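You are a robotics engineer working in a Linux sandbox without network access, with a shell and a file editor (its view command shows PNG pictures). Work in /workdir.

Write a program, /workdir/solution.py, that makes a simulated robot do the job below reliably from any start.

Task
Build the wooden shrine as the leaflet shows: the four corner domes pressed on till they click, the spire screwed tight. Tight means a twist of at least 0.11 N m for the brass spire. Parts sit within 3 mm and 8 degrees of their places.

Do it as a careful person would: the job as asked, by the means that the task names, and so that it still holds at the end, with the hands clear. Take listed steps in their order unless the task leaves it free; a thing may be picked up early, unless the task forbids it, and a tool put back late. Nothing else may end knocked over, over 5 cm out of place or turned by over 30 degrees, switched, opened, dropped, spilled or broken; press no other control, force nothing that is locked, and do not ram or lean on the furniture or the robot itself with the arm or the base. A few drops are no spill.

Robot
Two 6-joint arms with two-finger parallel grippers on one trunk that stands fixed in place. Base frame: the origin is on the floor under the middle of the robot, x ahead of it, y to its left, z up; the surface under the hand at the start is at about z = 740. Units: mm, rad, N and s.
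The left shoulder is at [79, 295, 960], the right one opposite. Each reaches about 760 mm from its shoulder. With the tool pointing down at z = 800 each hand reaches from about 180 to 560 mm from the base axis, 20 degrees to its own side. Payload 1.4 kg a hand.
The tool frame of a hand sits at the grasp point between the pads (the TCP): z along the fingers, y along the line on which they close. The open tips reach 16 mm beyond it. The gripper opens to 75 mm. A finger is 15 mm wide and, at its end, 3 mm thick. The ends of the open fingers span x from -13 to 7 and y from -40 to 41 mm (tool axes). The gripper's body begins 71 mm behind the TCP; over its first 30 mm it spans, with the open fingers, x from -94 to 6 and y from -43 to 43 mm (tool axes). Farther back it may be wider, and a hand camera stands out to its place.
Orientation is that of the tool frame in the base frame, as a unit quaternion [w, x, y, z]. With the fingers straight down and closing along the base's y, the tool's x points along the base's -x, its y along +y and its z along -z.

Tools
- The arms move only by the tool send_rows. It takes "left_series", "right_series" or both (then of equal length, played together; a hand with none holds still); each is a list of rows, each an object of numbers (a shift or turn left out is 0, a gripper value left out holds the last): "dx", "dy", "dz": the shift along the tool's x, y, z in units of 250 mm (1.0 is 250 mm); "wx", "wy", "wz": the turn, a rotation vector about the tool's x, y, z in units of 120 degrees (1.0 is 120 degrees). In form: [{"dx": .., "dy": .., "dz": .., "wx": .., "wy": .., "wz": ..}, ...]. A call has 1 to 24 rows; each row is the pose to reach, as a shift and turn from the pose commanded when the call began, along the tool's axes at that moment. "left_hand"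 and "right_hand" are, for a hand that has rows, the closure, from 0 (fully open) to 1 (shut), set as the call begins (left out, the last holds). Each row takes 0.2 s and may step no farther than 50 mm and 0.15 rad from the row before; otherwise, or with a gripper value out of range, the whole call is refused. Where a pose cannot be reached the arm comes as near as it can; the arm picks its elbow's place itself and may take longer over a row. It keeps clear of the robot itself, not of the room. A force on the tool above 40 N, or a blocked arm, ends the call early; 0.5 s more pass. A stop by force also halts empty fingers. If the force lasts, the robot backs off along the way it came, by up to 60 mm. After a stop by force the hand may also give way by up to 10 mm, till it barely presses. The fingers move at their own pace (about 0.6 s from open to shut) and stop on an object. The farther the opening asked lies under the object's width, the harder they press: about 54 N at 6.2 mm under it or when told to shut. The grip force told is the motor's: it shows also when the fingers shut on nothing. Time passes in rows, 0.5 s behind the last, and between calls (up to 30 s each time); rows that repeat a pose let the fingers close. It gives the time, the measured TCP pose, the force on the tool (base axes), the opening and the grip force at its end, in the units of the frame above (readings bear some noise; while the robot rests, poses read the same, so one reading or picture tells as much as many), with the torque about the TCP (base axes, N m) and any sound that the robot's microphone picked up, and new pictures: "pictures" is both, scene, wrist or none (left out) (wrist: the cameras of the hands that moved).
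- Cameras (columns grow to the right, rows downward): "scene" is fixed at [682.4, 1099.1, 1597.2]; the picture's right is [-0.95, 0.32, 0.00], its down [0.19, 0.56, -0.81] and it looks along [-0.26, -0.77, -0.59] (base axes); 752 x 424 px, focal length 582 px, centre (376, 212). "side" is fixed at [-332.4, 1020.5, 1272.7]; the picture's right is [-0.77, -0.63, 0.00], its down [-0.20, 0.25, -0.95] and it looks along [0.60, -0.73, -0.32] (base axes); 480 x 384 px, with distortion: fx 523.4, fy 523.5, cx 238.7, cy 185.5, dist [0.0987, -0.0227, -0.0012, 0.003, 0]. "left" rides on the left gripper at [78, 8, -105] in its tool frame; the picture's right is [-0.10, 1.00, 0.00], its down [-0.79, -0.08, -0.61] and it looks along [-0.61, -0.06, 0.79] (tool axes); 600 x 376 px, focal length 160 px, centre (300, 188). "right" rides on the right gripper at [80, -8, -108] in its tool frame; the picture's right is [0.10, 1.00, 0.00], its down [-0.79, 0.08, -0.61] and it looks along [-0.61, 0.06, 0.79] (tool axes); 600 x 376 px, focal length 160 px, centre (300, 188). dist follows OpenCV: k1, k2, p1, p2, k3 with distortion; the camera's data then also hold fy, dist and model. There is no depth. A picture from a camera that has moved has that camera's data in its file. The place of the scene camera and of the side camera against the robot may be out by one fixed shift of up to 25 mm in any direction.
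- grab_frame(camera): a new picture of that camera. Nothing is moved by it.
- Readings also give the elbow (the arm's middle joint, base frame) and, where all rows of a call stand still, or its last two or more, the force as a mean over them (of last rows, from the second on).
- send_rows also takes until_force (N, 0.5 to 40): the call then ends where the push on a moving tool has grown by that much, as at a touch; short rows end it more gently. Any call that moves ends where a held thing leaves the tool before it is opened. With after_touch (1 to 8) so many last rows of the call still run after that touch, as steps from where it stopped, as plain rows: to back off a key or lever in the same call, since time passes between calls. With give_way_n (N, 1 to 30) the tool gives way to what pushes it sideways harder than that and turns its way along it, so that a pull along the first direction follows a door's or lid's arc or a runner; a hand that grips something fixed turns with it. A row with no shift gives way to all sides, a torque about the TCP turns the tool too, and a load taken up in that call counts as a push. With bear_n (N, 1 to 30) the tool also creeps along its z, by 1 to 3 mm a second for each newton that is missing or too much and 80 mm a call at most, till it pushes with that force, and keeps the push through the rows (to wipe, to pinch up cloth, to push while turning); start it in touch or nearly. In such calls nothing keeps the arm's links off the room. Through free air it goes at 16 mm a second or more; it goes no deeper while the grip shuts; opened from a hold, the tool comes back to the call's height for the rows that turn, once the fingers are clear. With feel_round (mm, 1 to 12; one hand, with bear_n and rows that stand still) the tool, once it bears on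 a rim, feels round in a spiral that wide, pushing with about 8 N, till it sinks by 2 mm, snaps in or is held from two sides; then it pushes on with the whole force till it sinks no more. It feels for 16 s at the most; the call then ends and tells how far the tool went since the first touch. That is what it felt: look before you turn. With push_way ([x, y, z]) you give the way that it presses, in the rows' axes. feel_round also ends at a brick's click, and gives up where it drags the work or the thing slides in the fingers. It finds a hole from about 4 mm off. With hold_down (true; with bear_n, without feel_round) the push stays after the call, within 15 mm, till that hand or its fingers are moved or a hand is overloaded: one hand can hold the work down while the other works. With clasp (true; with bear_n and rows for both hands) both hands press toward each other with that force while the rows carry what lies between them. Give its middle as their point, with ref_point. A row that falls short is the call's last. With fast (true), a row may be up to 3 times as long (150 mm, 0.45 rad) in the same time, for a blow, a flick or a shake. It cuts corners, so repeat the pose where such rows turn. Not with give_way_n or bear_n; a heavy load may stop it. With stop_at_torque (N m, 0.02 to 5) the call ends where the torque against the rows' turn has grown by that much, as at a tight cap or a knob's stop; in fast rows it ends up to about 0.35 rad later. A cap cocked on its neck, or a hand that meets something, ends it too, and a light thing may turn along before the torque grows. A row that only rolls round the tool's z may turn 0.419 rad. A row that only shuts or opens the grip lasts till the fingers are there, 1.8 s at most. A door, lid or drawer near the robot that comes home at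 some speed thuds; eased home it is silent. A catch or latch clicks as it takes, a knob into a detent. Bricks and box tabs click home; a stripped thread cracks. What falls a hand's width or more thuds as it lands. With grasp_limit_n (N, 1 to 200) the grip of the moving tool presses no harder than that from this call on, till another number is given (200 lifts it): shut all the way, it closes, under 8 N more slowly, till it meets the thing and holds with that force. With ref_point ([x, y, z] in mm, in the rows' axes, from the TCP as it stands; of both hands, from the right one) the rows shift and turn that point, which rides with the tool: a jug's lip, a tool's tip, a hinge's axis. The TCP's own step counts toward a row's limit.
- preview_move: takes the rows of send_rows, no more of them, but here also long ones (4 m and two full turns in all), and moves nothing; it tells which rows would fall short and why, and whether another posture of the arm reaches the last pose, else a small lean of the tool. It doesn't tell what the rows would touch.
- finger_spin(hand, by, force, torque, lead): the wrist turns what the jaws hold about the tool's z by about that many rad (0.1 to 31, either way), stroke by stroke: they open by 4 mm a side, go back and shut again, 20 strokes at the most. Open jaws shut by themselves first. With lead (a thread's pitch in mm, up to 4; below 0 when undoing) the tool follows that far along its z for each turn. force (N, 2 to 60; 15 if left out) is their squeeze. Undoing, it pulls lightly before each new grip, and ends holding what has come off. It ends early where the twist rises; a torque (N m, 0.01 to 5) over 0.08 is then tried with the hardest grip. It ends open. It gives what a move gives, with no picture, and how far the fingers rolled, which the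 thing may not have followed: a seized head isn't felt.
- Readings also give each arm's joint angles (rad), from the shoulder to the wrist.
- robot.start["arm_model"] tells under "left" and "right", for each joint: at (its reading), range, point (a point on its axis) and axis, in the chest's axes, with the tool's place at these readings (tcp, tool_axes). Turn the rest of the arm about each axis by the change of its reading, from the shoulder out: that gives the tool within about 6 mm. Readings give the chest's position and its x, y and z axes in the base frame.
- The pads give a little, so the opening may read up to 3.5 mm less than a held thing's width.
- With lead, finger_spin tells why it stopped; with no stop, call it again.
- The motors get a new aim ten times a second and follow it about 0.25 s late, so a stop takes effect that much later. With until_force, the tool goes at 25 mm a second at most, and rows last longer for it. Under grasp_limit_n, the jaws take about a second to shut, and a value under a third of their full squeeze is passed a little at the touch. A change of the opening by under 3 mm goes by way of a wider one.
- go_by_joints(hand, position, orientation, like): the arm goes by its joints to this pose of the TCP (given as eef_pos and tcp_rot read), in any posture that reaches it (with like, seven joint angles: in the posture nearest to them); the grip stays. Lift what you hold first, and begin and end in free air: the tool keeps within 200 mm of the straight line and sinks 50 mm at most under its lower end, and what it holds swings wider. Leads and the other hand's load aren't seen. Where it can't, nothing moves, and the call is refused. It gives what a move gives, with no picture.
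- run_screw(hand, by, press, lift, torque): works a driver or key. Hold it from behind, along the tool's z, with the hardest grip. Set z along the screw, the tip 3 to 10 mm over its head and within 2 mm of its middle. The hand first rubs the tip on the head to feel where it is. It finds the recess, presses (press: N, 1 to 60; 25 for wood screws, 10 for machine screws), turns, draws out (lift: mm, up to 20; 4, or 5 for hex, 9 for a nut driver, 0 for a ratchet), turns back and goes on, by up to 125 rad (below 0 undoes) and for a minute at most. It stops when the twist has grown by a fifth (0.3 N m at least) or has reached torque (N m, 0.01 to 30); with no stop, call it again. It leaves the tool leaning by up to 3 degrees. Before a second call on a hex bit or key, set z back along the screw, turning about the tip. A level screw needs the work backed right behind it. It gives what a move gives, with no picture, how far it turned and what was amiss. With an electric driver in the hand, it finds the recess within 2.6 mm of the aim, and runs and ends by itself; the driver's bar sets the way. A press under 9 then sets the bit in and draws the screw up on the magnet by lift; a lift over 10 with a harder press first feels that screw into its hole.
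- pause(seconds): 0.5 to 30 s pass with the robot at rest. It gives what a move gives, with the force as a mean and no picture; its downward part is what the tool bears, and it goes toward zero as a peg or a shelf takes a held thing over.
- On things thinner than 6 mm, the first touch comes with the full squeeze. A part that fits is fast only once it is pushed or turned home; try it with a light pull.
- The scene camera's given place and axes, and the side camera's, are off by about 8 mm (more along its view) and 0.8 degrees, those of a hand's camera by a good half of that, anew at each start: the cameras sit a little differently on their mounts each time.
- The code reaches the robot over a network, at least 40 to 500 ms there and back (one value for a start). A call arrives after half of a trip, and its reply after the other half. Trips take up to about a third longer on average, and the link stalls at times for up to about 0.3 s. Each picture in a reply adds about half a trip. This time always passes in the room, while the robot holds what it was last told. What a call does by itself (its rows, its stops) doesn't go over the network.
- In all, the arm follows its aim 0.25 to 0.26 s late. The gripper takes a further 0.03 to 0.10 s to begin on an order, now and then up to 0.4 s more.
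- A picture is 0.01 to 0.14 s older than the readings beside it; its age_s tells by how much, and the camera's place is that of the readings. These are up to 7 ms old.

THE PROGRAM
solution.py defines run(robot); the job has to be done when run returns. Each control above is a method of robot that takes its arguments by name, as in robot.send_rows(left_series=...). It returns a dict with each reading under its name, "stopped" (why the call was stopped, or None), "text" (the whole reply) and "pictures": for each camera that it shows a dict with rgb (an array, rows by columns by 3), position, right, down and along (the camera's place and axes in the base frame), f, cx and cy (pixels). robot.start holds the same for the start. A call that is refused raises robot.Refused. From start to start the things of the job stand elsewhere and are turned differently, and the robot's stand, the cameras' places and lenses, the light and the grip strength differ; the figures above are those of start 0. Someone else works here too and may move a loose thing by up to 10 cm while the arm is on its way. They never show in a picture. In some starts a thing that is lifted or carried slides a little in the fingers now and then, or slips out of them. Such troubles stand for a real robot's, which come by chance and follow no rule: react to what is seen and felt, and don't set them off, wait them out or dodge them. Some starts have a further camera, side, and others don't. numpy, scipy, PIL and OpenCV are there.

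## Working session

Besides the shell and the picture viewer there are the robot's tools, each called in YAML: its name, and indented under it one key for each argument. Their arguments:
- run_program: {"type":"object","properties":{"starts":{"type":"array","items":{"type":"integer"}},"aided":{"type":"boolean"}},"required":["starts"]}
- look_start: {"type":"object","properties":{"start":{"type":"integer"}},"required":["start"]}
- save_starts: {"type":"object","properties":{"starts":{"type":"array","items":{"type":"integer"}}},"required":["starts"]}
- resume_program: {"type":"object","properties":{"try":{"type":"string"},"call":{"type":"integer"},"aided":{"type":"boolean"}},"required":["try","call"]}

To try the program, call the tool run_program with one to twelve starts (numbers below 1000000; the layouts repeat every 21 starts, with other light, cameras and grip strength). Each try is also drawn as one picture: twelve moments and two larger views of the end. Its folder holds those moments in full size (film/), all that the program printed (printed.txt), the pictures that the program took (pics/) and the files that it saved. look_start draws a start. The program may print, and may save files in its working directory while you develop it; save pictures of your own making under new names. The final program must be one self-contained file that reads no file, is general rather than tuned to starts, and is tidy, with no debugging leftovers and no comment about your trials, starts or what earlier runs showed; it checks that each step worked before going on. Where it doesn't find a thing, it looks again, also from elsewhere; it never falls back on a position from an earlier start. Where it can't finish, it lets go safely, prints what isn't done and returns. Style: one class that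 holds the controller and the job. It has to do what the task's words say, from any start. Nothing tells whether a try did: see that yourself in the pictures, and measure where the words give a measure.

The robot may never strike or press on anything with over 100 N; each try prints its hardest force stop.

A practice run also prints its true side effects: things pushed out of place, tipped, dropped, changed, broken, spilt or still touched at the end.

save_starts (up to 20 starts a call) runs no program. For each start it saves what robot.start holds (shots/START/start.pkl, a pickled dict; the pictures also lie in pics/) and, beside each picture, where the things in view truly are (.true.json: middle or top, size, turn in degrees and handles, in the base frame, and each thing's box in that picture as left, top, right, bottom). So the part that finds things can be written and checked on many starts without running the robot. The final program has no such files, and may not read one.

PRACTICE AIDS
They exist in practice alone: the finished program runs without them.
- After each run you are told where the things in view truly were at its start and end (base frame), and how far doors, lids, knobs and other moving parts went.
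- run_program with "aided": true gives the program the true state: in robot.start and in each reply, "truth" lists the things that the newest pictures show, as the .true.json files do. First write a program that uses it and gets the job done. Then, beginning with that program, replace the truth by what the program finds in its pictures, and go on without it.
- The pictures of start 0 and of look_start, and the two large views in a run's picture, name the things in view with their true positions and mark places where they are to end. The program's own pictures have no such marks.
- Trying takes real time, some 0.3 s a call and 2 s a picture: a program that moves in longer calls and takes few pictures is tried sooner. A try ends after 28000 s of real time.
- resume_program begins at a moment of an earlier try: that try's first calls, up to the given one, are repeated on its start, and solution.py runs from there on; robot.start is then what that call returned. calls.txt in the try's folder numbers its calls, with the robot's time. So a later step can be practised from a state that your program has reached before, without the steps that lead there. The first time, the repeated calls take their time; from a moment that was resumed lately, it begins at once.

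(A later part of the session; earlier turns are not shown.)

run_program:
  starts: [0]
  aided: true

```text
start 0: the program ran to its end; ended at 16 s after 9 calls; force stops 0; side effects: none; picture: runs/004_start0/film.png
truly, at the start (base frame, mm): shrine plinth middle [479.0, 40.0, 766.0], turned -90.0 degrees; red shrine seat middle [318.0, 36.0, 762.0], turned -103.0 degrees; fretted back screen middle [495.0, -260.0, 808.0], turned -90.0 degrees; side railing middle [420.0, -151.0, 776.0], turned -90.0 degrees; small shrine lamp middle [597.0, -429.0, 758.0], turned -32.0 degrees; side railing middle [420.0, -259.0, 776.0], turned -90.0 degrees; small shrine lamp middle [326.0, -333.0, 767.0], turned 8.0 degrees; shrine pillar middle [575.0, -177.0, 827.0], turned -90.0 degrees; shrine pillar middle [575.0, -229.0, 827.0], turned -90.0 degrees; shrine pillar middle [575.0, -281.0, 827.0], turned -90.0 degrees; shrine pillar middle [575.0, -333.0, 827.0], turned -90.0 degrees; shrine roof middle [520.0, 245.0, 791.0], turned -90.0 degrees; large tower tier middle [374.0, 415.0, 759.0], turned -98.0 degrees; middle tower tier middle [533.0, 448.0, 757.0], turned 25.0 degrees; small tower tier middle [443.0, 432.0, 759.0], turned 99.0 degrees; brass arch crest middle [495.0, -135.0, 772.0], turned -90.0 degrees
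truly, at the end (base frame, mm): shrine plinth middle [479.0, 40.0, 766.0], turned -90.0 degrees; red shrine seat middle [318.0, 36.0, 762.0], turned -103.0 degrees; fretted back screen middle [495.0, -260.0, 808.0], turned -90.0 degrees; side railing middle [420.0, -151.0, 776.0], turned -90.0 degrees; small shrine lamp middle [597.0, -429.0, 758.0], turned -32.0 degrees; side railing middle [420.0, -259.0, 776.0], turned -90.0 degrees; small shrine lamp middle [326.0, -333.0, 767.0], turned 8.0 degrees; shrine pillar middle [575.0, -177.0, 827.0], turned -90.0 degrees; shrine pillar middle [575.0, -229.0, 827.0], turned -90.0 degrees; shrine pillar middle [575.0, -281.0, 827.0], turned -90.0 degrees; shrine pillar middle [575.0, -333.0, 827.0], turned -90.0 degrees; shrine roof middle [520.0, 245.0, 791.0], turned -90.0 degrees; large tower tier middle [374.0, 415.0, 759.0], turned -98.0 degrees; middle tower tier middle [533.0, 448.0, 757.0], turned 25.0 degrees; small tower tier middle [443.0, 432.0, 759.0], turned 99.0 degrees; brass arch crest middle [495.0, -135.0, 772.0], turned -90.0 degrees
 Aug  5 2026, 12:25:43) [GCC 15.3.0] 2
['Refused', 'start']
real 2.23 err [0.7 1.1 4. ] [-0.48 -0.05  0.06]
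clock: 3.0
left_eef_pos: [560.7, 101.1, 1044.0]
left_tcp_rot: [0.609, -0.003, 0.793, -0.003]
left_contact_force: [-2.0, 1.7, -0.7]
left_torque: [-0.07, -0.02, 0.0]
left_opening: 75.0
left_gripper_force: 0.1
left_joint angles: [0.515, 0.264, 0.0, 1.801, -0.197, 2.066, 0.154]
left_elbow: [137.0, 256.0, 1215.0]
right_eef_pos: [279.8, -436.9, 977.1]
right_tcp_rot: [0.001, 0.0, 1.0, -0.007]
right_contact_force: [-0.1, 0.0, 1.0]
right_torque: [0.02, 0.01, 0.03]
right_opening: 75.0
right_gripper_force: 0.0
right_joint angles: [-0.471, 0.087, 0.0, 1.747, 1.299, 1.583, -0.471]
right_elbow: [97.9, -320.1, 1223.1]
left joints allow a turn about the tool's z of: [2.094, -1.92]
chest position: [0.0, -0.0, 959.9]
chest axes: [[1.0, 0.0, 0.0], [0.0, 1.0, 0.0], [0.0, 0.0, 1.0]]
['stopped', 'text', 'clock', 'left_eef_pos', 'left_tcp_rot', 'left_contact_force', 'left_torque', 'left_opening', 'left_gripper_force', 'left_joint angles', 'left_elbow', 'right_eef_pos', 'right_tcp_rot', 'right_contact_force', 'right_torque', 'right_opening', 'right_gripper_force', 'right_joint angles', 'right_elbow', "left joints allow a turn about the tool's z of", 'chest position', 'chest axes', 'truth', 'pictures']
real 2.29 err [-3.1 -1.8  0.3] [-0.3   0.21  0.2 ]
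real 1.41 err [-2.4 75.9 -7. ] [0.25 0.85 0.05]
real 1.44 err [ -2.8 173.4 -22.9] [ 0.89  2.25 -0.04]
real 2.23 err [ -2.6 173.3  -5.2] [ 0.16  0.53 -0.02]
real 2.12 err [ -3.9 173.8  -6.5] [0.02 0.53 0.16]
real 1.74 err [ -4.7 173.7  -7.2] [-0.14  0.53  0.18]
clock: 10.9
left_eef_pos: [694.0, 273.7, 932.8]
left_tcp_rot: [0.605, -0.002, 0.796, 0.0]
left_contact_force: [2.0, -0.1, -0.6]
left_torque: [-0.03, 0.01, 0.04]
left_opening: 75.0
left_gripper_force: 0.2
left_joint angles: [0.056, 0.716, 0.0, 1.592, -0.466, 1.628, 0.017]
left_elbow: [253.1, 289.0, 1159.1]
right_eef_pos: [279.9, -436.8, 977.1]
right_tcp_rot: [0.001, 0.0, 1.0, -0.007]
right_contact_force: [-0.3, -0.3, 0.6]
right_torque: [-0.02, 0.02, 0.02]
right_opening: 75.0
right_gripper_force: 0.0
right_joint angles: [-0.471, 0.087, 0.0, 1.745, 1.299, 1.583, -0.471]
right_elbow: [97.9, -320.1, 1223.1]
left joints allow a turn about the tool's z of: [2.094, -1.92]
chest position: [0.0, -0.0, 959.9]
chest axes: [[1.0, 0.0, 0.0], [0.0, 1.0, 0.0], [0.0, 0.0, 1.0]]
real 1.81 err [ -2.5 173.3  -2. ] [ 0.05 -0.3  -0.25]
real 2.69 err [  1.9 169.5  12.9] [ -0.57 -13.44  -0.11]
```

```bash
cd /workdir; ls runs/004_start0 runs/004_start0/pics runs/004_start0/film; head -3 runs/004_start0/printed.txt; cat runs/004_start0/calls.txt | cut -c1-200; cat > mont.py <<'E'
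import sys
from PIL import Image
# usage: mont.py out cols scale [crop=l,t,r,b] files...
out,cols,sc=sys.argv[1],int(sys.argv[2]),float(sys.argv[3]); fs=sys.argv[4:]
ims=[];crop=None
for f in fs:
    if f.startswith('crop='):
        crop=tuple(map(int,f[5:].split(','))) if f[5:] else None; continue
    m=Image.open(f).convert('RGB')
    if crop:m=m.crop(crop)
    ims.append(m.resize((int(m.width*sc),int(m.height*sc)),Image.BICUBIC))
w=max(m.width for m in ims);h=max(m.height for m in ims)
W=Image.new('RGB',(w*cols,h*((len(ims)+cols-1)//cols)))
for i,m in enumerate(ims):W.paste(m,((i%cols)*w,(i//cols)*h))
W.save(out)
E
python3 mont.py v/a.png 2 1 runs/004_start0/pics/00[2-7]_left.png
```

```text
runs/004_start0:
calls.txt
film
film.png
pics
printed.txt
solution.py

runs/004_start0/film:
00_0s.png
01_0s.png
02_6s.png
03_6s.png
04_6s.png
05_6s.png
06_11s.png
07_11s.png
08_11s.png
09_11s.png
10_16s.png
11_16s.png

runs/004_start0/pics:
000_left.json
000_left.png
000_right.json
000_right.png
000_scene.json
000_scene.png
000_side.json
000_side.png
002_left.json
002_left.png
003_left.json
003_left.png
005_left.json
005_left.png
006_left.json
006_left.png
007_left.json
007_left.png
008_left.json
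008_left.png
011_left.json
011_left.png
/workdir/runs/004_start0 ['.link', 'solution.py', 'printed.txt', 'pics'] 3.13.15 (main, Aug  5 2026, 12:25:43) [GCC 15.3.0] 2
['Refused', 'start']
real 2.23 err [0.7 1.1 4. ] [-0.48 -0.05  0.06]
1 3.0 s send_rows
2 5.0 s send_rows
3 5.8 s send_rows
4 6.6 s send_rows
5 8.1 s send_rows
6 9.5 s send_rows
7 10.9 s send_rows
8 12.9 s send_rows
9 15.5 s send_rows
```

View /workdir/v/a.png

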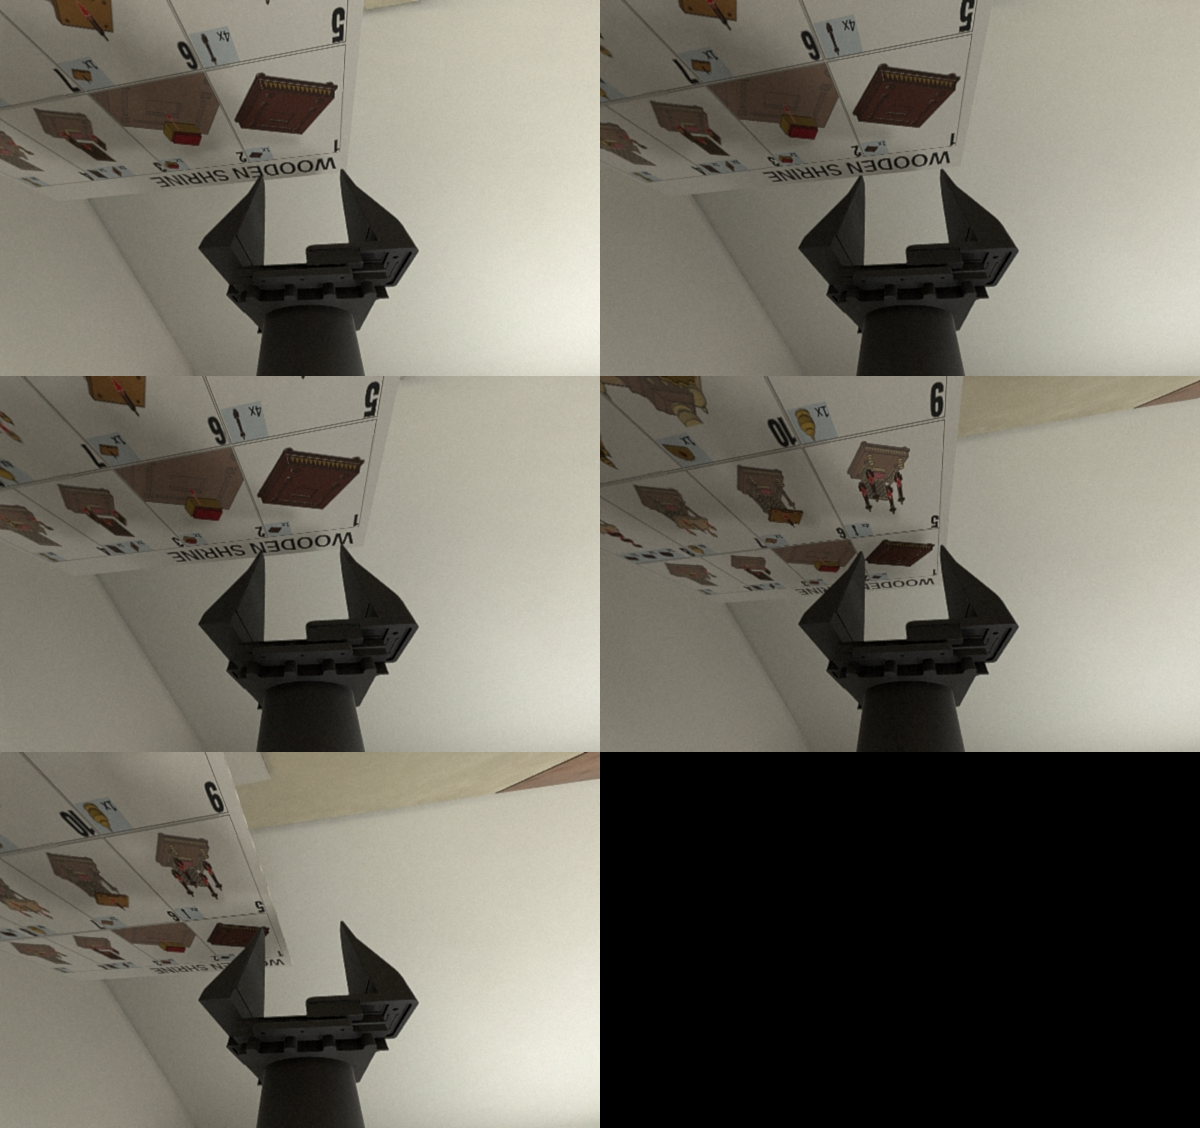

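```bash
cd /workdir; python3 -c "
import pickle,numpy as np
np.set_printoptions(precision=2,suppress=True,linewidth=150)
from scipy.spatial.transform import Rotation as Rot
for s in (0,1,5,9):
  st=pickle.load(open(f'shots/{s}/start.pkl','rb'))
  print(s,st['chest position'],st['left_eef_pos'],st['right_eef_pos'])
  for h in('left','right'):
    m=st['arm_model'][h]
    R=np.eye(3);t=np.zeros(3);P=[];A=[]
    q0=[0,0,0,np.pi/2,np.pi/2,np.pi/2,0]
    for i in range(7):
        a=np.array(m['axis'][i]);p=np.array(m['point'][i])
        P.append(R@p+t);A.append(R@a)
        if i==2: continue
        r=Rot.from_rotvec(a/np.linalg.norm(a)*(q0[i]-m['at'][i])).as_matrix()
        t=R@(p-r@p)+t;R=R@r
    pic=st['pictures'][h]; q=st[h+'_tcp_rot'];Rt=Rot.from_quat(q[1:]+q[:1]).as_matrix()
    if s==0:print(np.c_[P,A])
    print(h,R@m['tcp']+t,np.degrees(Rot.from_matrix(R@np.array(m['tool_axes']).T@np.diag([-1,1,-1])).as_rotvec()),'cam',Rt.T@(pic['position']-st[h+'_eef_pos']),(Rt.T@pic['along']*100),(Rt.T@pic['right']*100))
"; pip list 2>/dev/null | head -40; which gcc cc g++; free -g
```

```text
0 [0.0, -0.0, 959.9] [326.0, 224.4, 1009.6] [279.9, -436.8, 977.1]
[[ 60.   300.   -40.9    0.     0.    -1.  ]
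 [ 79.98 299.97   0.    -0.     1.     0.  ]
 [ 79.98 299.97   0.     0.     0.     0.  ]
 [ 80.02 299.95 263.99  -0.     1.    -0.  ]
 [324.96 300.   323.96  -0.     1.    -0.  ]
 [364.47 299.97 249.99   1.     0.    -0.  ]
 [325.02 300.03 214.66  -0.    -0.     1.  ]]
left [280.95 299.99  83.68] [ 0. -0. -0.] cam [  78.77    7.68 -104.89] [-60.89  -6.08  79.09] [-9.73 99.52  0.16]
[[  60.   -300.    -40.9     0.      0.      1.  ]
 [  79.99 -300.01    0.      0.      1.      0.  ]
 [  79.99 -300.01    0.      0.      0.      0.  ]
 [  80.06 -299.98  264.01    0.      1.      0.  ]
 [ 325.01 -300.    323.92    0.      1.      0.  ]
 [ 364.51 -300.05  249.98   -1.      0.     -0.  ]
 [ 324.99 -300.02  214.71   -0.     -0.     -1.  ]]
right [ 281.02 -300.08   83.69] [-0.    0.   -0.01] cam [  79.88   -8.31 -107.95] [-60.99   5.87  79.04] [ 9.69 99.53  0.09]
1 [0.2, 0.1, 960.1] [307.3, 129.2, 979.4] [252.5, -470.5, 1004.0]
left [280.99 299.93  83.65] [-0.01  0.   -0.  ] cam [  78.93    8.81 -108.18] [-60.94  -5.88  79.06] [-9.71 99.53 -0.07]
right [ 281.02 -300.03   83.75] [ 0.   -0.01  0.  ] cam [  79.75   -7.41 -108.41] [-60.88   6.1   79.1 ] [ 9.87 99.52 -0.08]
5 [-0.0, -0.0, 959.9] [313.7, 113.2, 979.9] [261.4, -465.1, 978.5]
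left [281.04 300.    83.76] [ 0. -0.  0.] cam [  81.03    7.68 -107.6 ] [-61.17  -5.79  78.9 ] [-9.61 99.53 -0.16]
right [ 281.04 -299.97   83.65] [-0.01 -0.   -0.  ] cam [  80.05   -7.88 -108.42] [-61.07   6.    78.95] [ 9.76 99.52 -0.01]
9 [0.0, 0.0, 959.8] [246.0, 113.7, 1024.8] [259.8, -465.5, 979.4]
left [281.05 300.08  83.72] [0.01 0.   0.  ] cam [  80.52    8.85 -107.72] [-60.91  -5.87  79.09] [-9.57 99.54  0.02]
right [ 281.09 -300.06   83.7 ] [-0.01 -0.    0.  ] cam [  80.3    -7.85 -107.75] [-60.98   5.99  79.03] [ 9.84 99.52  0.05]
               total        used        free      shared  buff/cache   available
Mem:               3           0           3           0           0           3
Swap:              0           0           0which: no gcc in (/usr/local/sbin:/usr/local/bin:/usr/sbin:/usr/bin:/sbin:/bin)
which: no cc in (/usr/local/sbin:/usr/local/bin:/usr/sbin:/usr/bin:/sbin:/bin)
which: no g++ in (/usr/local/sbin:/usr/local/bin:/usr/sbin:/usr/bin:/sbin:/bin)
```

```bash
cd /workdir; mkdir -p dev; cat > dev/kin.py <<'E'
import numpy as np, math
from scipy.spatial.transform import Rotation as Rot
DOWN=np.diag([-1.,1,-1])
def q2R(q): return Rot.from_quat([q[1],q[2],q[3],q[0]]).as_matrix()
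def rv(R): return Rot.from_matrix(R).as_rotvec()
def ex(w): return Rot.from_rotvec(w).as_matrix()
def Rx(a): c,s=math.cos(a),math.sin(a); return np.array([[1,0,0],[0,c,-s],[0,s,c]])
def Ry(a): c,s=math.cos(a),math.sin(a); return np.array([[c,0,s],[0,1,0],[-s,0,c]])
def Rz(a): c,s=math.cos(a),math.sin(a); return np.array([[c,-s,0],[s,c,0],[0,0,1]])
SIDE={'left':1,'right':-1}
LO=np.array([-2.5,-1.535,0.035-np.pi/2,-1.535-np.pi/2,-1.535,-2.059]);HI=np.array([2.5,2.059,3.054-np.pi/2,1.5358-np.pi/2,1.535,2.059])
def canon(h,j):
    s=SIDE[h]; return np.array([-s*j[0],j[1],j[3]-np.pi/2,j[4]-np.pi/2,s*(j[5]-np.pi/2),s*j[6]])
OFF=[np.array(v,float) for v in([0,0,0],[20,0,0],[0,0,264],[245,0,60],[0,0,-74],[0,0,0])]
AX=[2,1,1,1,0,2]
def fk(h,q,full=False):
    p=np.array([60.,300*SIDE[h],960]);R=np.eye(3);P=[];A=[]
    for o,a,v in zip(OFF,AX,q):
        p=p+R@o;P.append(p);A.append(R[:,a]);R=R@(Rx,Ry,Rz)[a](v)
    p=p+R@np.array([-44,0,-166.3])
    if full: return p,R@DOWN,np.array(P),np.array(A)
    return p,R@DOWN
L2=math.hypot(245,60);B2=math.atan2(245,60)
def ik(h,p,R):
    W=p+R@np.array([-44,0,-166.3])-np.array([60.,300*SIDE[h],960])
    q1=math.atan2(W[1],W[0]);M=Rz(-q1)@R@DOWN
    q5=math.asin(np.clip(-M[1,2],-1,1));ph=math.atan2(M[0,2],M[2,2]);q6=math.atan2(M[1,0],M[1,1])
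    r=math.hypot(W[0],W[1])-20+74*math.sin(ph);z=W[2]+74*math.cos(ph)
    c=(r*r+z*z-264**2-L2**2)/(2*264*L2)
    if abs(c)>1:return None
    e=math.acos(c);q2=math.atan2(r,z)-math.atan2(L2*math.sin(e),264+L2*c);q3=e-B2
    return np.array([q1,q2,q3,ph-q2-q3,q5,q6])
def margin(h,p,R):
    q=ik(h,np.array(p,float),R)
    if q is None:return -1
    return min((q-LO).min(),(HI-q).min(),q[2]+B2-.1)
def ori(yaw=0,pitch=0,roll=0):
    return Rz(np.radians(yaw))@Ry(-np.radians(pitch))@Rx(np.radians(roll))@DOWN
E
cat > dev/probe.py <<'E'
from kin import *
import pickle,time
np.set_printoptions(precision=2,suppress=True,linewidth=160)
class Probe:
    def __init__(s,robot):
        s.r=robot;s.last=robot.start;s.log=[dict(tag='start',reply=robot.start)]
        s.cmd={h:s.meas(h) for h in SIDE}
    def meas(s,h): return np.array(s.last[h+'_eef_pos']),q2R(s.last[h+'_tcp_rot'])
    def rows(s,h,poses,tag='',pic=None,grip=None,**k):
        p0,R0=s.cmd[h]
        rows=[dict(zip(['dx','dy','dz','wx','wy','wz'],map(float,np.r_[R0.T@(p-p0)/250,rv(R0.T@R)/np.radians(120)]))) for p,R in poses]
        a={h+'_series':rows}
        if pic:a['pictures']=pic
        if grip is not None:a[h+'_hand']=float(1-grip/75)
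        t=time.time()
        s.last=r=s.r.send_rows(**a,**k)
        s.cmd[h]=poses[-1]
        s.log.append(dict(tag=tag,h=h,cmd=poses[-1],reply=r,real=time.time()-t))
        if r['stopped']:
            print(tag,'STOP',r['stopped']);s.cmd[h]=s.meas(h)
        return r
    def move(s,h,p,R,step=40,hold=0,**k):
        p=np.array(p,float);p0,R0=s.cmd[h]
        m=margin(h,p,R)
        if m<0: print('unreachable',h,p,k.get('tag'),m);return None
        w=rv(R0.T@R)
        n=int(max(1,np.ceil(np.linalg.norm(p-p0)/step),np.ceil(np.linalg.norm(w)/.14)))
        poses=[(p0+(p-p0)*(i+1)/n,R0@ex(w*(i+1)/n)) for i in range(n)]+[(p,R)]*hold
        while len(poses)>24:
            s.rows(h,poses[:20]);poses=poses[20:]
        return s.rows(h,poses,**k)
    def save(s): pickle.dump(s.log,open('log.pkl','wb'))
E
cat > solution.py <<'E'
import sys; sys.path.insert(0,'/workdir/dev')
from probe import *
def run(robot):
    P=Probe(robot)
    try:
        W=dict(pic='wrist',hold=1)
        P.move('left',[520,130,950],ori(-10,35))
        for y,z,pt in[(110,990,50),(10,990,55),(10,910,42),(110,910,38),(110,830,28),(10,830,30)]:
            P.move('left',[641+(z-766)*.59-45,y,z],ori(-10,pt),tag='leaf',**W)
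        P.move('left',[520,130,950],ori(-10,35))
        P.move('left',[330,300,980],ori())
        P.move('right',[400,-200,980],ori(10,35))
        P.move('right',[600,-150,990],ori(10,45))
        for y,z,pt in[(-190,990,50),(-90,990,52),(-80,920,42),(-70,850,30),(-80,940,42),(-170,940,40)]:
            P.move('right',[641+(z-766)*.59-45,y,z],ori(0,pt),tag='leaf',**W)
    finally: P.save()
E
cd dev; python3 -c "
from kin import *
import pickle
st=pickle.load(open('../shots/0/start.pkl','rb'))
for h in SIDE:
    q=canon(h,st[h+'_joint angles']);p,R=fk(h,q);print(p,st[h+'_eef_pos'],ik(h,p,R)-q)
for y,z,pt in[(110,990,50),(10,990,55),(10,910,42),(110,910,38),(110,830,28),(10,830,30)]:print(margin('left',[641+(z-766)*.59-45,y,z],ori(-10,pt)))
for y,z,pt in[(-190,990,50),(-90,990,52),(-80,920,42),(-70,850,30),(-80,940,42),(-170,940,40)]:print(margin('right',[641+(z-766)*.59-45,y,z],ori(0,pt)))
"
```

```text
[ 326.44341293  224.16089922 1009.74100472] [326.0, 224.4, 1009.6] [ 0.00000000e+00  2.77555756e-16  0.00000000e+00 -2.77555756e-16
  2.60208521e-18  2.77555756e-17]
[ 279.41014555 -436.98903018  976.85753657] [279.9, -436.8, 977.1] [ 5.55111512e-17  1.94289029e-16  0.00000000e+00 -1.66533454e-16
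 -3.46944695e-18 -1.11022302e-16]
-1
-1
-1
-1
-1
-1
-1
-1
-1
-1
-1
-1
```

```bash
cd /workdir/dev; python3 -c "
from kin import *
print('z  ',*[f'{p:9d}' for p in (-15,0,10,20,30,45,60,75,90)])
for z in (755,800,850,900,930,960,1000,1030,1060,1100):
    o=[]
    for pt in (-15,0,10,20,30,45,60,75,90):
        ok=[r for r in range(0,850,5) if margin('left',[60+r,300,z],ori(0,pt))>0.02]
        o.append(f'{ok[0]:4d}-{ok[-1]:4d}' if ok else '    -    ')
    print(z,*o)
for h,l in(('left',[(110,990),(10,990),(10,910),(110,910),(110,830),(10,830)]),('right',[(-190,990),(-90,990),(-80,920),(-70,850),(-170,940)])):
  for y,z in l:
    yaw=np.degrees(np.arctan2(y-300*SIDE[h],640))
    print(h,y,z,[pt for pt in range(20,90,5) if margin(h,[641+(z-766)*.59-55,y,z],ori(yaw,pt))>0.02])
"
```

```text
z         -15         0        10        20        30        45        60        75        90
755    5- 425   60- 490  100- 530  145- 570  190- 615  250- 670  325- 715  470- 745  590- 745
800    0- 415   20- 485   55- 525  105- 565  160- 610  240- 670  300- 720  430- 750  570- 760
850    0- 395    0- 470    0- 515   25- 555   70- 600  140- 665  285- 715  345- 755  535- 770
900    0- 355    0- 450   10- 495   20- 540   50- 585  115- 650  185- 710  320- 750  475- 775
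930   10- 325   20- 430   25- 485   30- 530   50- 575   95- 640  170- 705  295- 750  405- 775
960   60- 275   45- 400   45- 465   40- 515   50- 560   90- 630  150- 695  215- 745  340- 770
1000     -      105- 345   80- 430   65- 490   55- 540   90- 610  125- 680  195- 735  295- 765
1030     -      220- 230  120- 390   90- 465   70- 520   90- 595  125- 665  175- 725  230- 760
1060     -         -      190- 320  125- 430   90- 495   90- 575  125- 650  150- 710  215- 755
1100     -         -         -      205- 355  130- 455   90- 545  125- 625  150- 690  185- 740
left 110 990 [60, 65, 70, 75, 80, 85]
left 10 990 [70, 75, 80, 85]
left 10 910 [55, 60, 65, 70, 75, 80, 85]
left 110 910 [45, 50, 55, 60, 65, 70, 75, 80, 85]
left 110 830 [30, 35, 40, 45, 50, 55, 60, 65, 70, 75, 80, 85]
left 10 830 [40, 45, 50, 55, 60, 65, 70, 75, 80, 85]
right -190 990 [60, 65, 70, 75, 80, 85]
right -90 990 [65, 70, 75, 80, 85]
right -80 920 [50, 55, 60, 65, 70, 75, 80, 85]
right -70 850 [35, 40, 45, 50, 55, 60, 65, 70, 75, 80, 85]
right -170 940 [50, 55, 60, 65, 70, 75, 80, 85]
```

```bash
cd /workdir; cat > solution.py <<'E'
import sys; sys.path.insert(0,'/workdir/dev')
from probe import *
def run(robot):
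    P=Probe(robot)
    def rad(h,p,pt,dyaw=0,**k):
        yaw=np.degrees(np.arctan2(p[1]-300*SIDE[h],p[0]-60))+dyaw
        return P.move(h,p,ori(yaw,pt),**k)
    try:
        W=dict(pic='wrist',hold=1)
        rad('left',[520,130,980],50)
        for y,z,pt in[(110,1000,65),(10,1000,72),(10,920,57),(110,920,50),(110,840,35),(10,840,42)]:
            rad('left',[641+(z-766)*.59-55,y,z],pt,tag='leaf',**W)
        rad('left',[520,130,950],35)
        P.move('left',[330,300,980],ori())
        rad('right',[400,-200,1000],35)
        rad('right',[600,-150,1000],55)
        for y,z,pt in[(-190,1000,62),(-90,1000,66),(-80,920,52),(-70,840,36),(-80,940,55),(-170,940,52)]:
            rad('right',[641+(z-766)*.59-55,y,z],pt,tag='leaf',**W)
    finally: P.save()
E
cat > dev/leaf.py <<'E'
import pickle,sys,numpy as np,cv2
log=pickle.load(open(sys.argv[1]+'/log.pkl','rb'))
outs=[]
for e in log:
    if e['tag']!='leaf':continue
    p=e['reply']['pictures'][e['h']]
    up=np.array([.508,0,.861]);rt=np.array([0,-1.,0]);n=np.cross(rt,up);o=np.array([641,0,766.])
    c=p['position']-n*((p['position']-o)@n)
    u,v=np.meshgrid(np.arange(-240,240)/2.8,np.arange(-200,200)/2.8)
    X=c+u[...,None]*rt-v[...,None]*up-p['position']
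    z=X@p['along']
    outs.append(cv2.remap(p['rgb'],(X@p['right']/z*p['f']+p['cx']).astype('f'),(X@p['down']/z*p['f']+p['cy']).astype('f'),cv2.INTER_CUBIC))
while len(outs)%4:outs.append(outs[0]*0)
im=np.vstack([np.hstack(outs[i:i+4]) for i in range(0,len(outs),4)])
cv2.imwrite('/workdir/v/a.png',np.clip(im[...,::-1]*1.7,0,255).astype('uint8'))
E
```

```text
(no output)
```

run_program:
  starts: [0]
  aided: true

```text
start 0: the program ran to its end; ended at 27 s after 17 calls; force stops 0; side effects: none; picture: runs/005_start0/film.png
truly, at the start (base frame, mm): shrine plinth middle [479.0, 40.0, 766.0], turned -90.0 degrees; red shrine seat middle [318.0, 36.0, 762.0], turned -103.0 degrees; fretted back screen middle [495.0, -260.0, 808.0], turned -90.0 degrees; side railing middle [420.0, -151.0, 776.0], turned -90.0 degrees; small shrine lamp middle [597.0, -429.0, 758.0], turned -32.0 degrees; side railing middle [420.0, -259.0, 776.0], turned -90.0 degrees; small shrine lamp middle [326.0, -333.0, 767.0], turned 8.0 degrees; shrine pillar middle [575.0, -177.0, 827.0], turned -90.0 degrees; shrine pillar middle [575.0, -229.0, 827.0], turned -90.0 degrees; shrine pillar middle [575.0, -281.0, 827.0], turned -90.0 degrees; shrine pillar middle [575.0, -333.0, 827.0], turned -90.0 degrees; shrine roof middle [520.0, 245.0, 791.0], turned -90.0 degrees; large tower tier middle [374.0, 415.0, 759.0], turned -98.0 degrees; middle tower tier middle [533.0, 448.0, 757.0], turned 25.0 degrees; small tower tier middle [443.0, 432.0, 759.0], turned 99.0 degrees; brass arch crest middle [495.0, -135.0, 772.0], turned -90.0 degrees
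truly, at the end (base frame, mm): shrine plinth middle [479.0, 40.0, 766.0], turned -90.0 degrees; red shrine seat middle [318.0, 36.0, 762.0], turned -103.0 degrees; fretted back screen middle [495.0, -260.0, 808.0], turned -90.0 degrees; side railing middle [420.0, -151.0, 776.0], turned -90.0 degrees; small shrine lamp middle [597.0, -429.0, 758.0], turned -32.0 degrees; side railing middle [420.0, -259.0, 776.0], turned -90.0 degrees; small shrine lamp middle [326.0, -333.0, 767.0], turned 8.0 degrees; shrine pillar middle [575.0, -177.0, 827.0], turned -90.0 degrees; shrine pillar middle [575.0, -229.0, 827.0], turned -90.0 degrees; shrine pillar middle [575.0, -281.0, 827.0], turned -90.0 degrees; shrine pillar middle [575.0, -333.0, 827.0], turned -90.0 degrees; shrine roof middle [520.0, 245.0, 791.0], turned -90.0 degrees; large tower tier middle [374.0, 415.0, 759.0], turned -98.0 degrees; middle tower tier middle [533.0, 448.0, 757.0], turned 25.0 degrees; small tower tier middle [443.0, 432.0, 759.0], turned 99.0 degrees; brass arch crest middle [495.0, -135.0, 772.0], turned -90.0 degrees
```

```bash
cd /workdir; python3 dev/leaf.py runs/005_start0
```

```text
(no output)
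```

View /workdir/v/a.png

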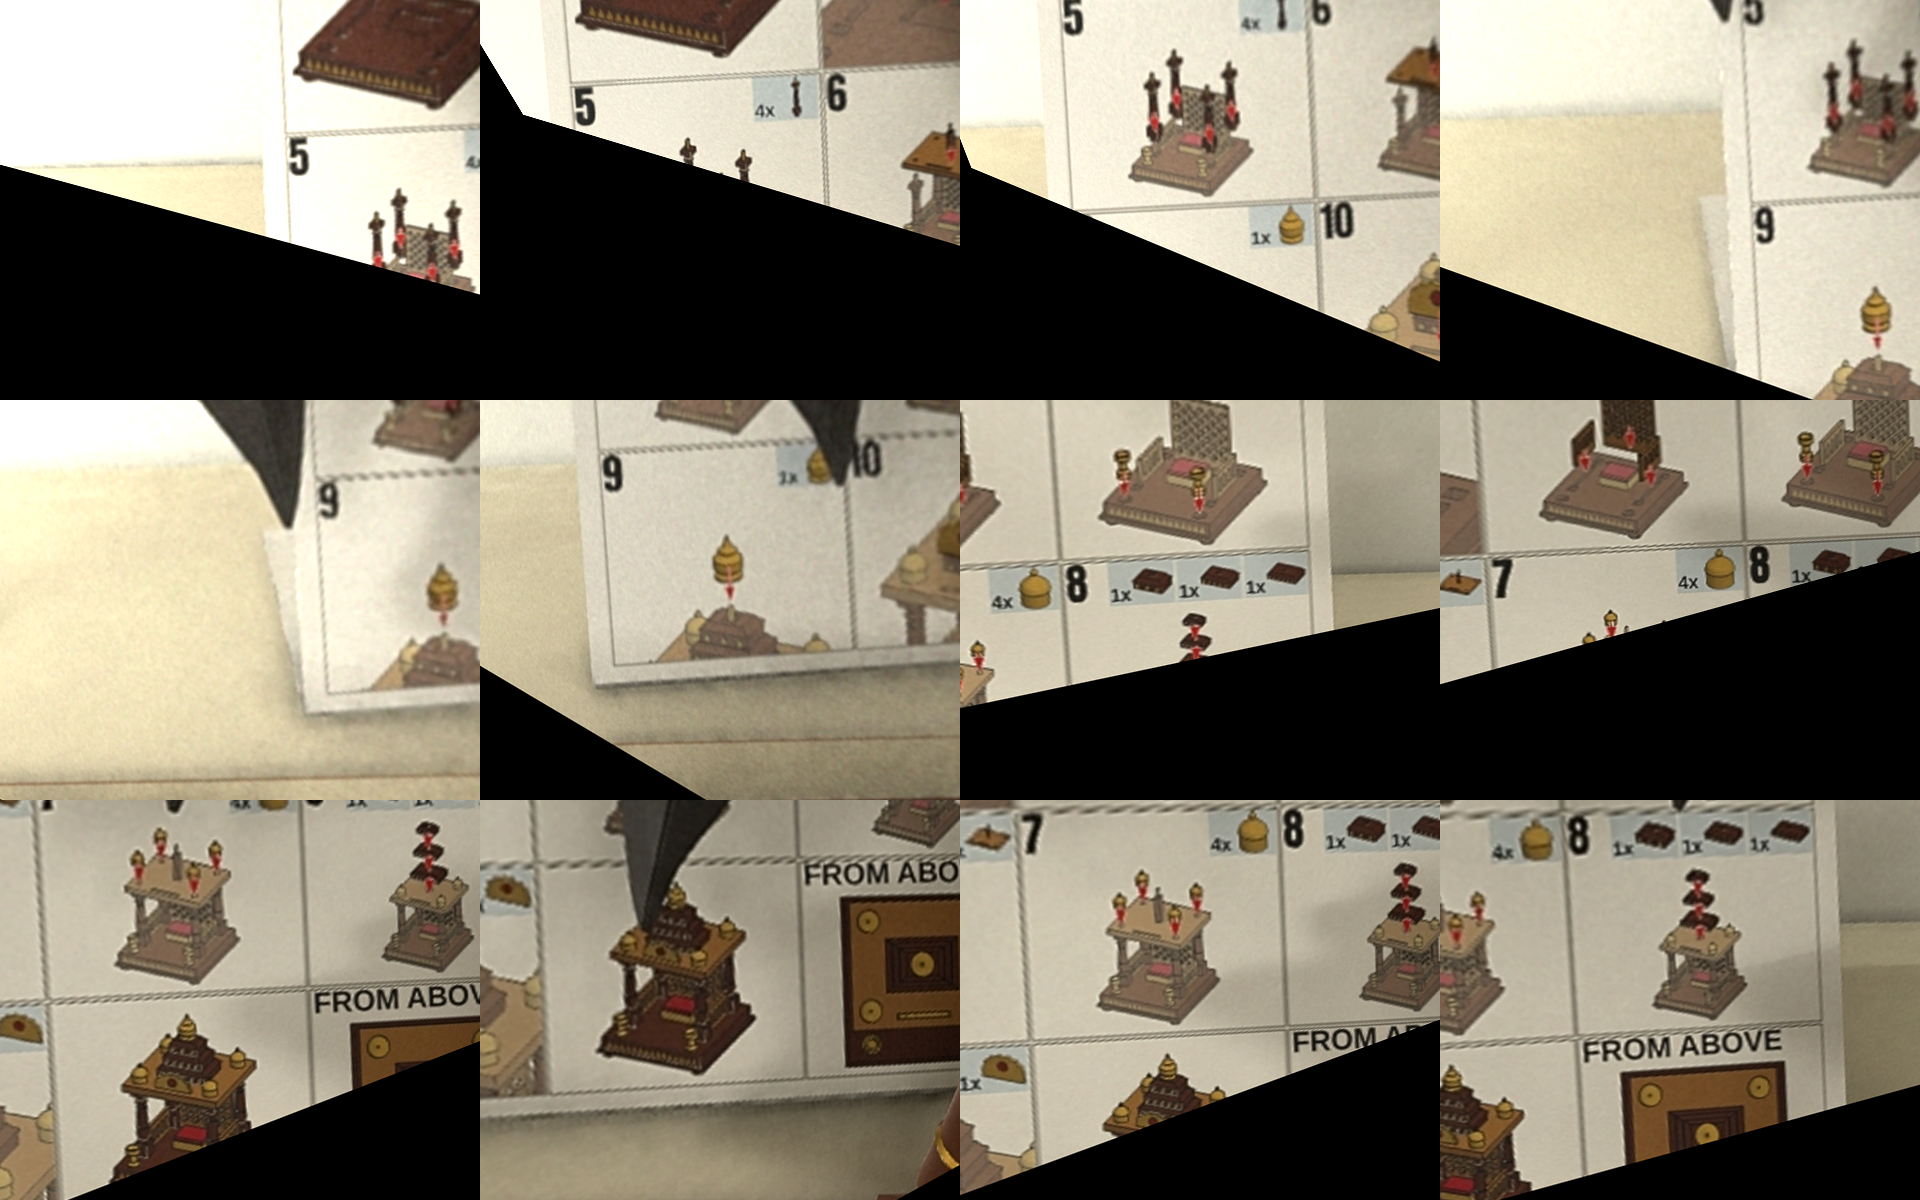

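```bash
cd /workdir; python3 mont.py v/b.png 3 2 crop=480,860,960,1120 v/a.png crop=0,980,480,1200 v/a.png;  cat > solution.py <<'E'
import sys; sys.path.insert(0,'/workdir/dev')
from probe import *
def run(robot):
    P=Probe(robot)
    def go(h,p,yaw,pt,tag='',roll=0,**k):
        return P.move(h,p,ori(yaw,pt,roll),tag=tag,hold=1,pic='wrist' if tag else None,**k)
    try:
        h='left'
        go(h,[450,100,900],-25,10,'pl')
        go(h,[520,40,850],-30,15,'pl')
        go(h,[520,40,820],-30,15,'pl')
        go(h,[470,40,820],-30,3,'pl')
        go(h,[420,40,820],0,15,'pl')
        go(h,[420,40,820],-20,40,'pl')
        go(h,[460,20,820],-90,5,'pl',roll=12)
        go(h,[470,100,820],50,0,'pl')
        go(h,[470,100,880],0,10)
        go(h,[560,245,880],0,15,'roof')
        go(h,[580,245,830],0,15,'roof')
        go(h,[480,245,810],0,0,'roof')
        go(h,[440,230,800],0,35,'roof')
        go(h,[440,230,880],0,10)
        go(h,[510,190,860],-90,0,'roof')
        go(h,[430,400,860],0,0,'tier')
        go(h,[430,415,800],0,0,'tier')
        go(h,[510,430,800],0,0,'tier')
        go(h,[570,450,805],10,15,'tier')
        go(h,[420,470,800],90,0,'tier')
        go(h,[420,400,800],80,35,'tier')
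        go(h,[400,370,800],-70,0,'tier')
        go(h,[380,200,830],-30,0)
        go(h,[360,30,810],-20,0,'seat')
        go(h,[320,20,810],-90,0,'seat')
        go(h,[320,70,805],-80,35,'seat')
        go(h,[330,300,980],0,0)
        h='right'
        go(h,[380,-330,820],0,0,'lamp')
        go(h,[330,-330,815],0,0,'lamp')
        go(h,[330,-330,810],0,35,'lamp')
        go(h,[420,-260,830],0,30,'rail')
        go(h,[420,-200,830],0,10,'rail')
        go(h,[480,-140,830],0,10,'crest')
        go(h,[480,-140,820],10,35,'crest')
        go(h,[530,-140,850],0,35,'crest')
        go(h,[500,-200,930],0,20)
        go(h,[575,-200,935],0,25,'pil')
        go(h,[575,-300,935],0,25,'pil')
        go(h,[540,-390,935],0,25)
        go(h,[540,-390,850],30,35,'pil')
        go(h,[540,-400,800],30,35,'pil')
        go(h,[480,-400,830],70,10,'pil')
        for g in(50,25,10,0): go(h,[480,-400,830],70,10,'grip',grip=g)
    finally: P.save()
E
```

```text
(no output)
```

View /workdir/v/b.png

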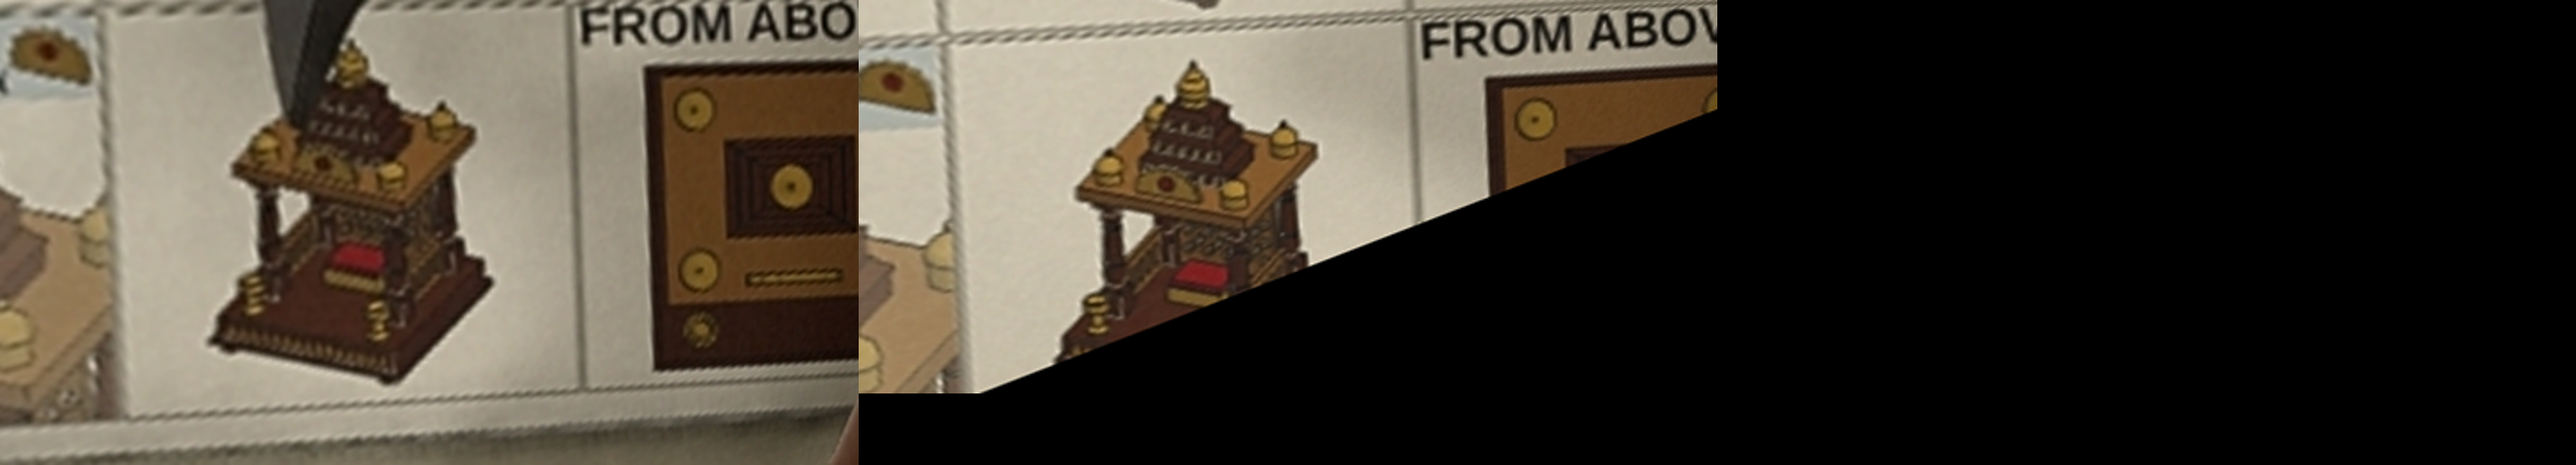

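run_program:
  starts: [0]
  aided: true

```text
start 0: the program ran to its end; ended at 85 s after 46 calls; force stops 0; side effects: none; picture: runs/006_start0/film.png
truly, at the start (base frame, mm): shrine plinth middle [479.0, 40.0, 766.0], turned -90.0 degrees; red shrine seat middle [318.0, 36.0, 762.0], turned -103.0 degrees; fretted back screen middle [495.0, -260.0, 808.0], turned -90.0 degrees; side railing middle [420.0, -151.0, 776.0], turned -90.0 degrees; small shrine lamp middle [597.0, -429.0, 758.0], turned -32.0 degrees; side railing middle [420.0, -259.0, 776.0], turned -90.0 degrees; small shrine lamp middle [326.0, -333.0, 767.0], turned 8.0 degrees; shrine pillar middle [575.0, -177.0, 827.0], turned -90.0 degrees; shrine pillar middle [575.0, -229.0, 827.0], turned -90.0 degrees; shrine pillar middle [575.0, -281.0, 827.0], turned -90.0 degrees; shrine pillar middle [575.0, -333.0, 827.0], turned -90.0 degrees; shrine roof middle [520.0, 245.0, 791.0], turned -90.0 degrees; large tower tier middle [374.0, 415.0, 759.0], turned -98.0 degrees; middle tower tier middle [533.0, 448.0, 757.0], turned 25.0 degrees; small tower tier middle [443.0, 432.0, 759.0], turned 99.0 degrees; brass arch crest middle [495.0, -135.0, 772.0], turned -90.0 degrees
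truly, at the end (base frame, mm): shrine plinth middle [479.0, 40.0, 766.0], turned -90.0 degrees; red shrine seat middle [318.0, 36.0, 762.0], turned -103.0 degrees; fretted back screen middle [501.0, -260.0, 808.0], turned -90.0 degrees; side railing middle [420.0, -151.0, 776.0], turned -90.0 degrees; small shrine lamp middle [597.0, -429.0, 758.0], turned -32.0 degrees; side railing middle [420.0, -259.0, 776.0], turned -90.0 degrees; small shrine lamp middle [326.0, -333.0, 767.0], turned 8.0 degrees; shrine pillar middle [575.0, -177.0, 827.0], turned -90.0 degrees; shrine pillar middle [575.0, -229.0, 827.0], turned -90.0 degrees; shrine pillar middle [575.0, -281.0, 827.0], turned -90.0 degrees; shrine pillar middle [575.0, -333.0, 827.0], turned -90.0 degrees; shrine roof middle [520.0, 245.0, 791.0], turned -90.0 degrees; large tower tier middle [374.0, 415.0, 759.0], turned -98.0 degrees; middle tower tier middle [533.0, 448.0, 757.0], turned 25.0 degrees; small tower tier middle [443.0, 432.0, 759.0], turned 99.0 degrees; brass arch crest middle [495.0, -135.0, 772.0], turned -90.0 degrees
```

```bash
cd /workdir; cat > dev/show.py <<'E'
import pickle,sys,numpy as np,cv2
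# show.py run cols scale l,t,r,b idx...   (pictures are turned upright)
log=pickle.load(open(sys.argv[1]+'/log.pkl','rb'))
cols=int(sys.argv[2]);sc=float(sys.argv[3]);crop=None
outs=[]
for a in sys.argv[4:]:
    if ',' in a: crop=list(map(int,a.split(',')));continue
    e=log[int(a)];im=e['reply']['pictures'][e['h']]['rgb']
    l,t,r,b=crop;im=im[t:b,l:r][::-1,::-1,::-1]
    im=cv2.resize(im,None,fx=sc,fy=sc,interpolation=cv2.INTER_CUBIC)
    im=(255*(im/255.)**.75).astype('uint8')
    cv2.putText(im,a,(3,15),0,.5,(255,0,0),1);outs.append(im)
H=max(o.shape[0] for o in outs);W=max(o.shape[1] for o in outs)
outs=[np.pad(o,((0,H-o.shape[0]),(0,W-o.shape[1]),(0,0))) for o in outs]
while len(outs)%cols:outs.append(outs[0]*0)
cv2.imwrite('/workdir/v/a.png',np.vstack([np.hstack(outs[i:i+cols]) for i in range(0,len(outs),cols)]))
E
python3 -c "
import pickle,sys;sys.path.insert(0,'dev')
from probe import *
log=pickle.load(open('runs/006_start0/log.pkl','rb'))
print([(i,e['tag']) for i,e in enumerate(log)])
q0={}
for i,e in enumerate(log[1:22]):
    h=e['h'];r=e['reply'];q=canon(h,r[h+'_joint angles']);qc=ik(h,*e['cmd'])
    print(i+1,np.array(r[h+'_eef_pos'])-e['cmd'][0],((q-qc)*1000).round(),np.sign(qc-q0.get(h,qc)),r[h+'_contact_force'],round(e['real'],1));q0[h]=qc
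print(set(t['name'] for e in log for t in e['reply'].get('truth',[])))
"; python3 dev/show.py runs/006_start0 2 1.6 50,0,550,300 2 3 6 7
```

```text
[(0, 'start'), (1, 'pl'), (2, 'pl'), (3, 'pl'), (4, 'pl'), (5, 'pl'), (6, 'pl'), (7, 'pl'), (8, 'pl'), (9, ''), (10, 'roof'), (11, 'roof'), (12, 'roof'), (13, 'roof'), (14, ''), (15, 'roof'), (16, 'tier'), (17, 'tier'), (18, 'tier'), (19, 'tier'), (20, 'tier'), (21, 'tier'), (22, 'tier'), (23, ''), (24, 'seat'), (25, 'seat'), (26, 'seat'), (27, ''), (28, 'lamp'), (29, 'lamp'), (30, 'lamp'), (31, 'rail'), (32, 'rail'), (33, 'crest'), (34, 'crest'), (35, 'crest'), (36, ''), (37, 'pil'), (38, 'pil'), (39, ''), (40, 'pil'), (41, 'pil'), (42, 'pil'), (43, 'grip'), (44, 'grip'), (45, 'grip'), (46, 'grip')]
1 [-0.3  2.2  2. ] [ 7. -8.  2.  3. -4.  2.] [0. 0. 0. 0. 0. 0.] [-2.8, 1.9, -1.2] 2.1
2 [-1.4  2.5 -2.8] [  3.  -8.  27. -12.  -1.   4.] [-1.  1. -1.  1. -1. -1.] [-9.2, 4.3, -1.7] 1.4
3 [-2.3  2.5 -5.4] [ 1.  6. 11. -0. -1.  4.] [ 0. -1.  1. -1.  0.  0.] [3.7, -1.4, 0.0] 1.1
4 [2.1 0.5 2.3] [ 3. -5. -1. -4. -4. -4.] [-1.  1. -1.  1.  1.  1.] [2.6, -1.0, -0.3] 1.3
5 [ 0.5  1.5 -1.7] [ 5.  9. -6.  6. -6. -6.] [-1. -1.  1. -1.  1.  1.] [2.6, -0.4, -0.2] 1.8
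6 [ 0.2  0.5 -1.4] [ 2.  8. -8.  8. -1.  2.] [-1. -1.  1. -1.  1. -1.] [1.9, -0.5, -1.2] 1.5
7 [0.8 1.5 2. ] [ 5. -6.  2.  2. -5.  0.] [-1.  1. -1.  1. -1. -1.] [-4.8, 3.4, 0.8] 2.2
8 [-2.1  0.5 -3.9] [-2. 11. -4.  6.  3. -5.] [ 1.  1. -1.  1. -1.  1.] [2.4, -1.5, -0.8] 3.6
9 [-1.7  0.5 -2.5] [ 2.  1.  7. -1. -4.  6.] [-1. -1. -1.  1.  1. -1.] [2.7, -1.5, 0.5] 1.3
10 [ 0.9 -0.5  0.4] [-2. -5.  6. -9.  5.  7.] [ 1.  1. -1.  1. -1. -1.] [-4.5, 0.7, -1.1] 2.0
11 [-1.1 -1.   0.1] [-5. -1.  0.  4.  6.  6.] [ 1.  1. -1. -1. -1. -1.] [-4.5, -0.6, -0.1] 1.5
12 [ 0.2  1.7 -2.6] [ 3. 11. -8.  4.  3. -5.] [-1. -1.  1.  1. -1.  1.] [2.9, -0.9, -0.4] 1.4
13 [ 0.7  0.7 -1.9] [ 2. 10. -7.  2. -4. -2.] [-1. -1.  1. -1.  1.  1.] [2.3, 0.5, -0.2] 1.6
14 [-1.  -0.7  1.4] [-4. -7.  4. -0.  5.  2.] [ 1.  1. -1.  1. -1. -1.] [4.1, -0.9, -0.3] 1.1
15 [-0.3 -0.7  1.9] [-0. -8.  5. -4. -4.  7.] [-1.  1. -1.  1. -1. -1.] [-1.1, 0.9, 0.1] 2.3
16 [-1.   1.2 -2.4] [  2.   9.  -3.   3.   0. -11.] [ 1. -1.  1. -1.  0.  1.] [0.8, -0.4, -1.0] 2.4
17 [0.6 0.1 0.9] [ 0. -1. -2.  2.  2. -1.] [ 1.  1.  1. -1.  0. -1.] [1.4, -0.6, 0.3] 1.3
18 [-1.1  3.4  0.7] [  7.  -4.   6.  -2.   2. -10.] [-1.  1. -1.  1.  0.  1.] [-5.2, -1.6, 0.0] 1.2
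19 [-2.  -0.5 -1.1] [-0. -6. 19. -6. -1. -4.] [ 1.  1. -1. -1. -1.  1.] [3.2, 1.5, -0.3] 1.2
20 [-0.5 -0.5 -1.4] [ -2.  11. -10.  11.   2.  -4.] [ 1. -1.  1. -1.  1.  1.] [1.5, 1.0, -0.3] 2.4
21 [-0.5 -0.5 -2.1] [  4.   7.  -4.   4. -12.  -8.] [-1. -1.  1. -1.  1.  1.] [2.3, 0.9, -0.2] 1.6
{'side railing', 'shrine pillar', 'shrine plinth', 'large tower tier', 'fretted back screen', 'small tower tier', 'brass arch crest', 'small shrine lamp', 'middle tower tier', 'shrine roof', 'red shrine seat'}
```

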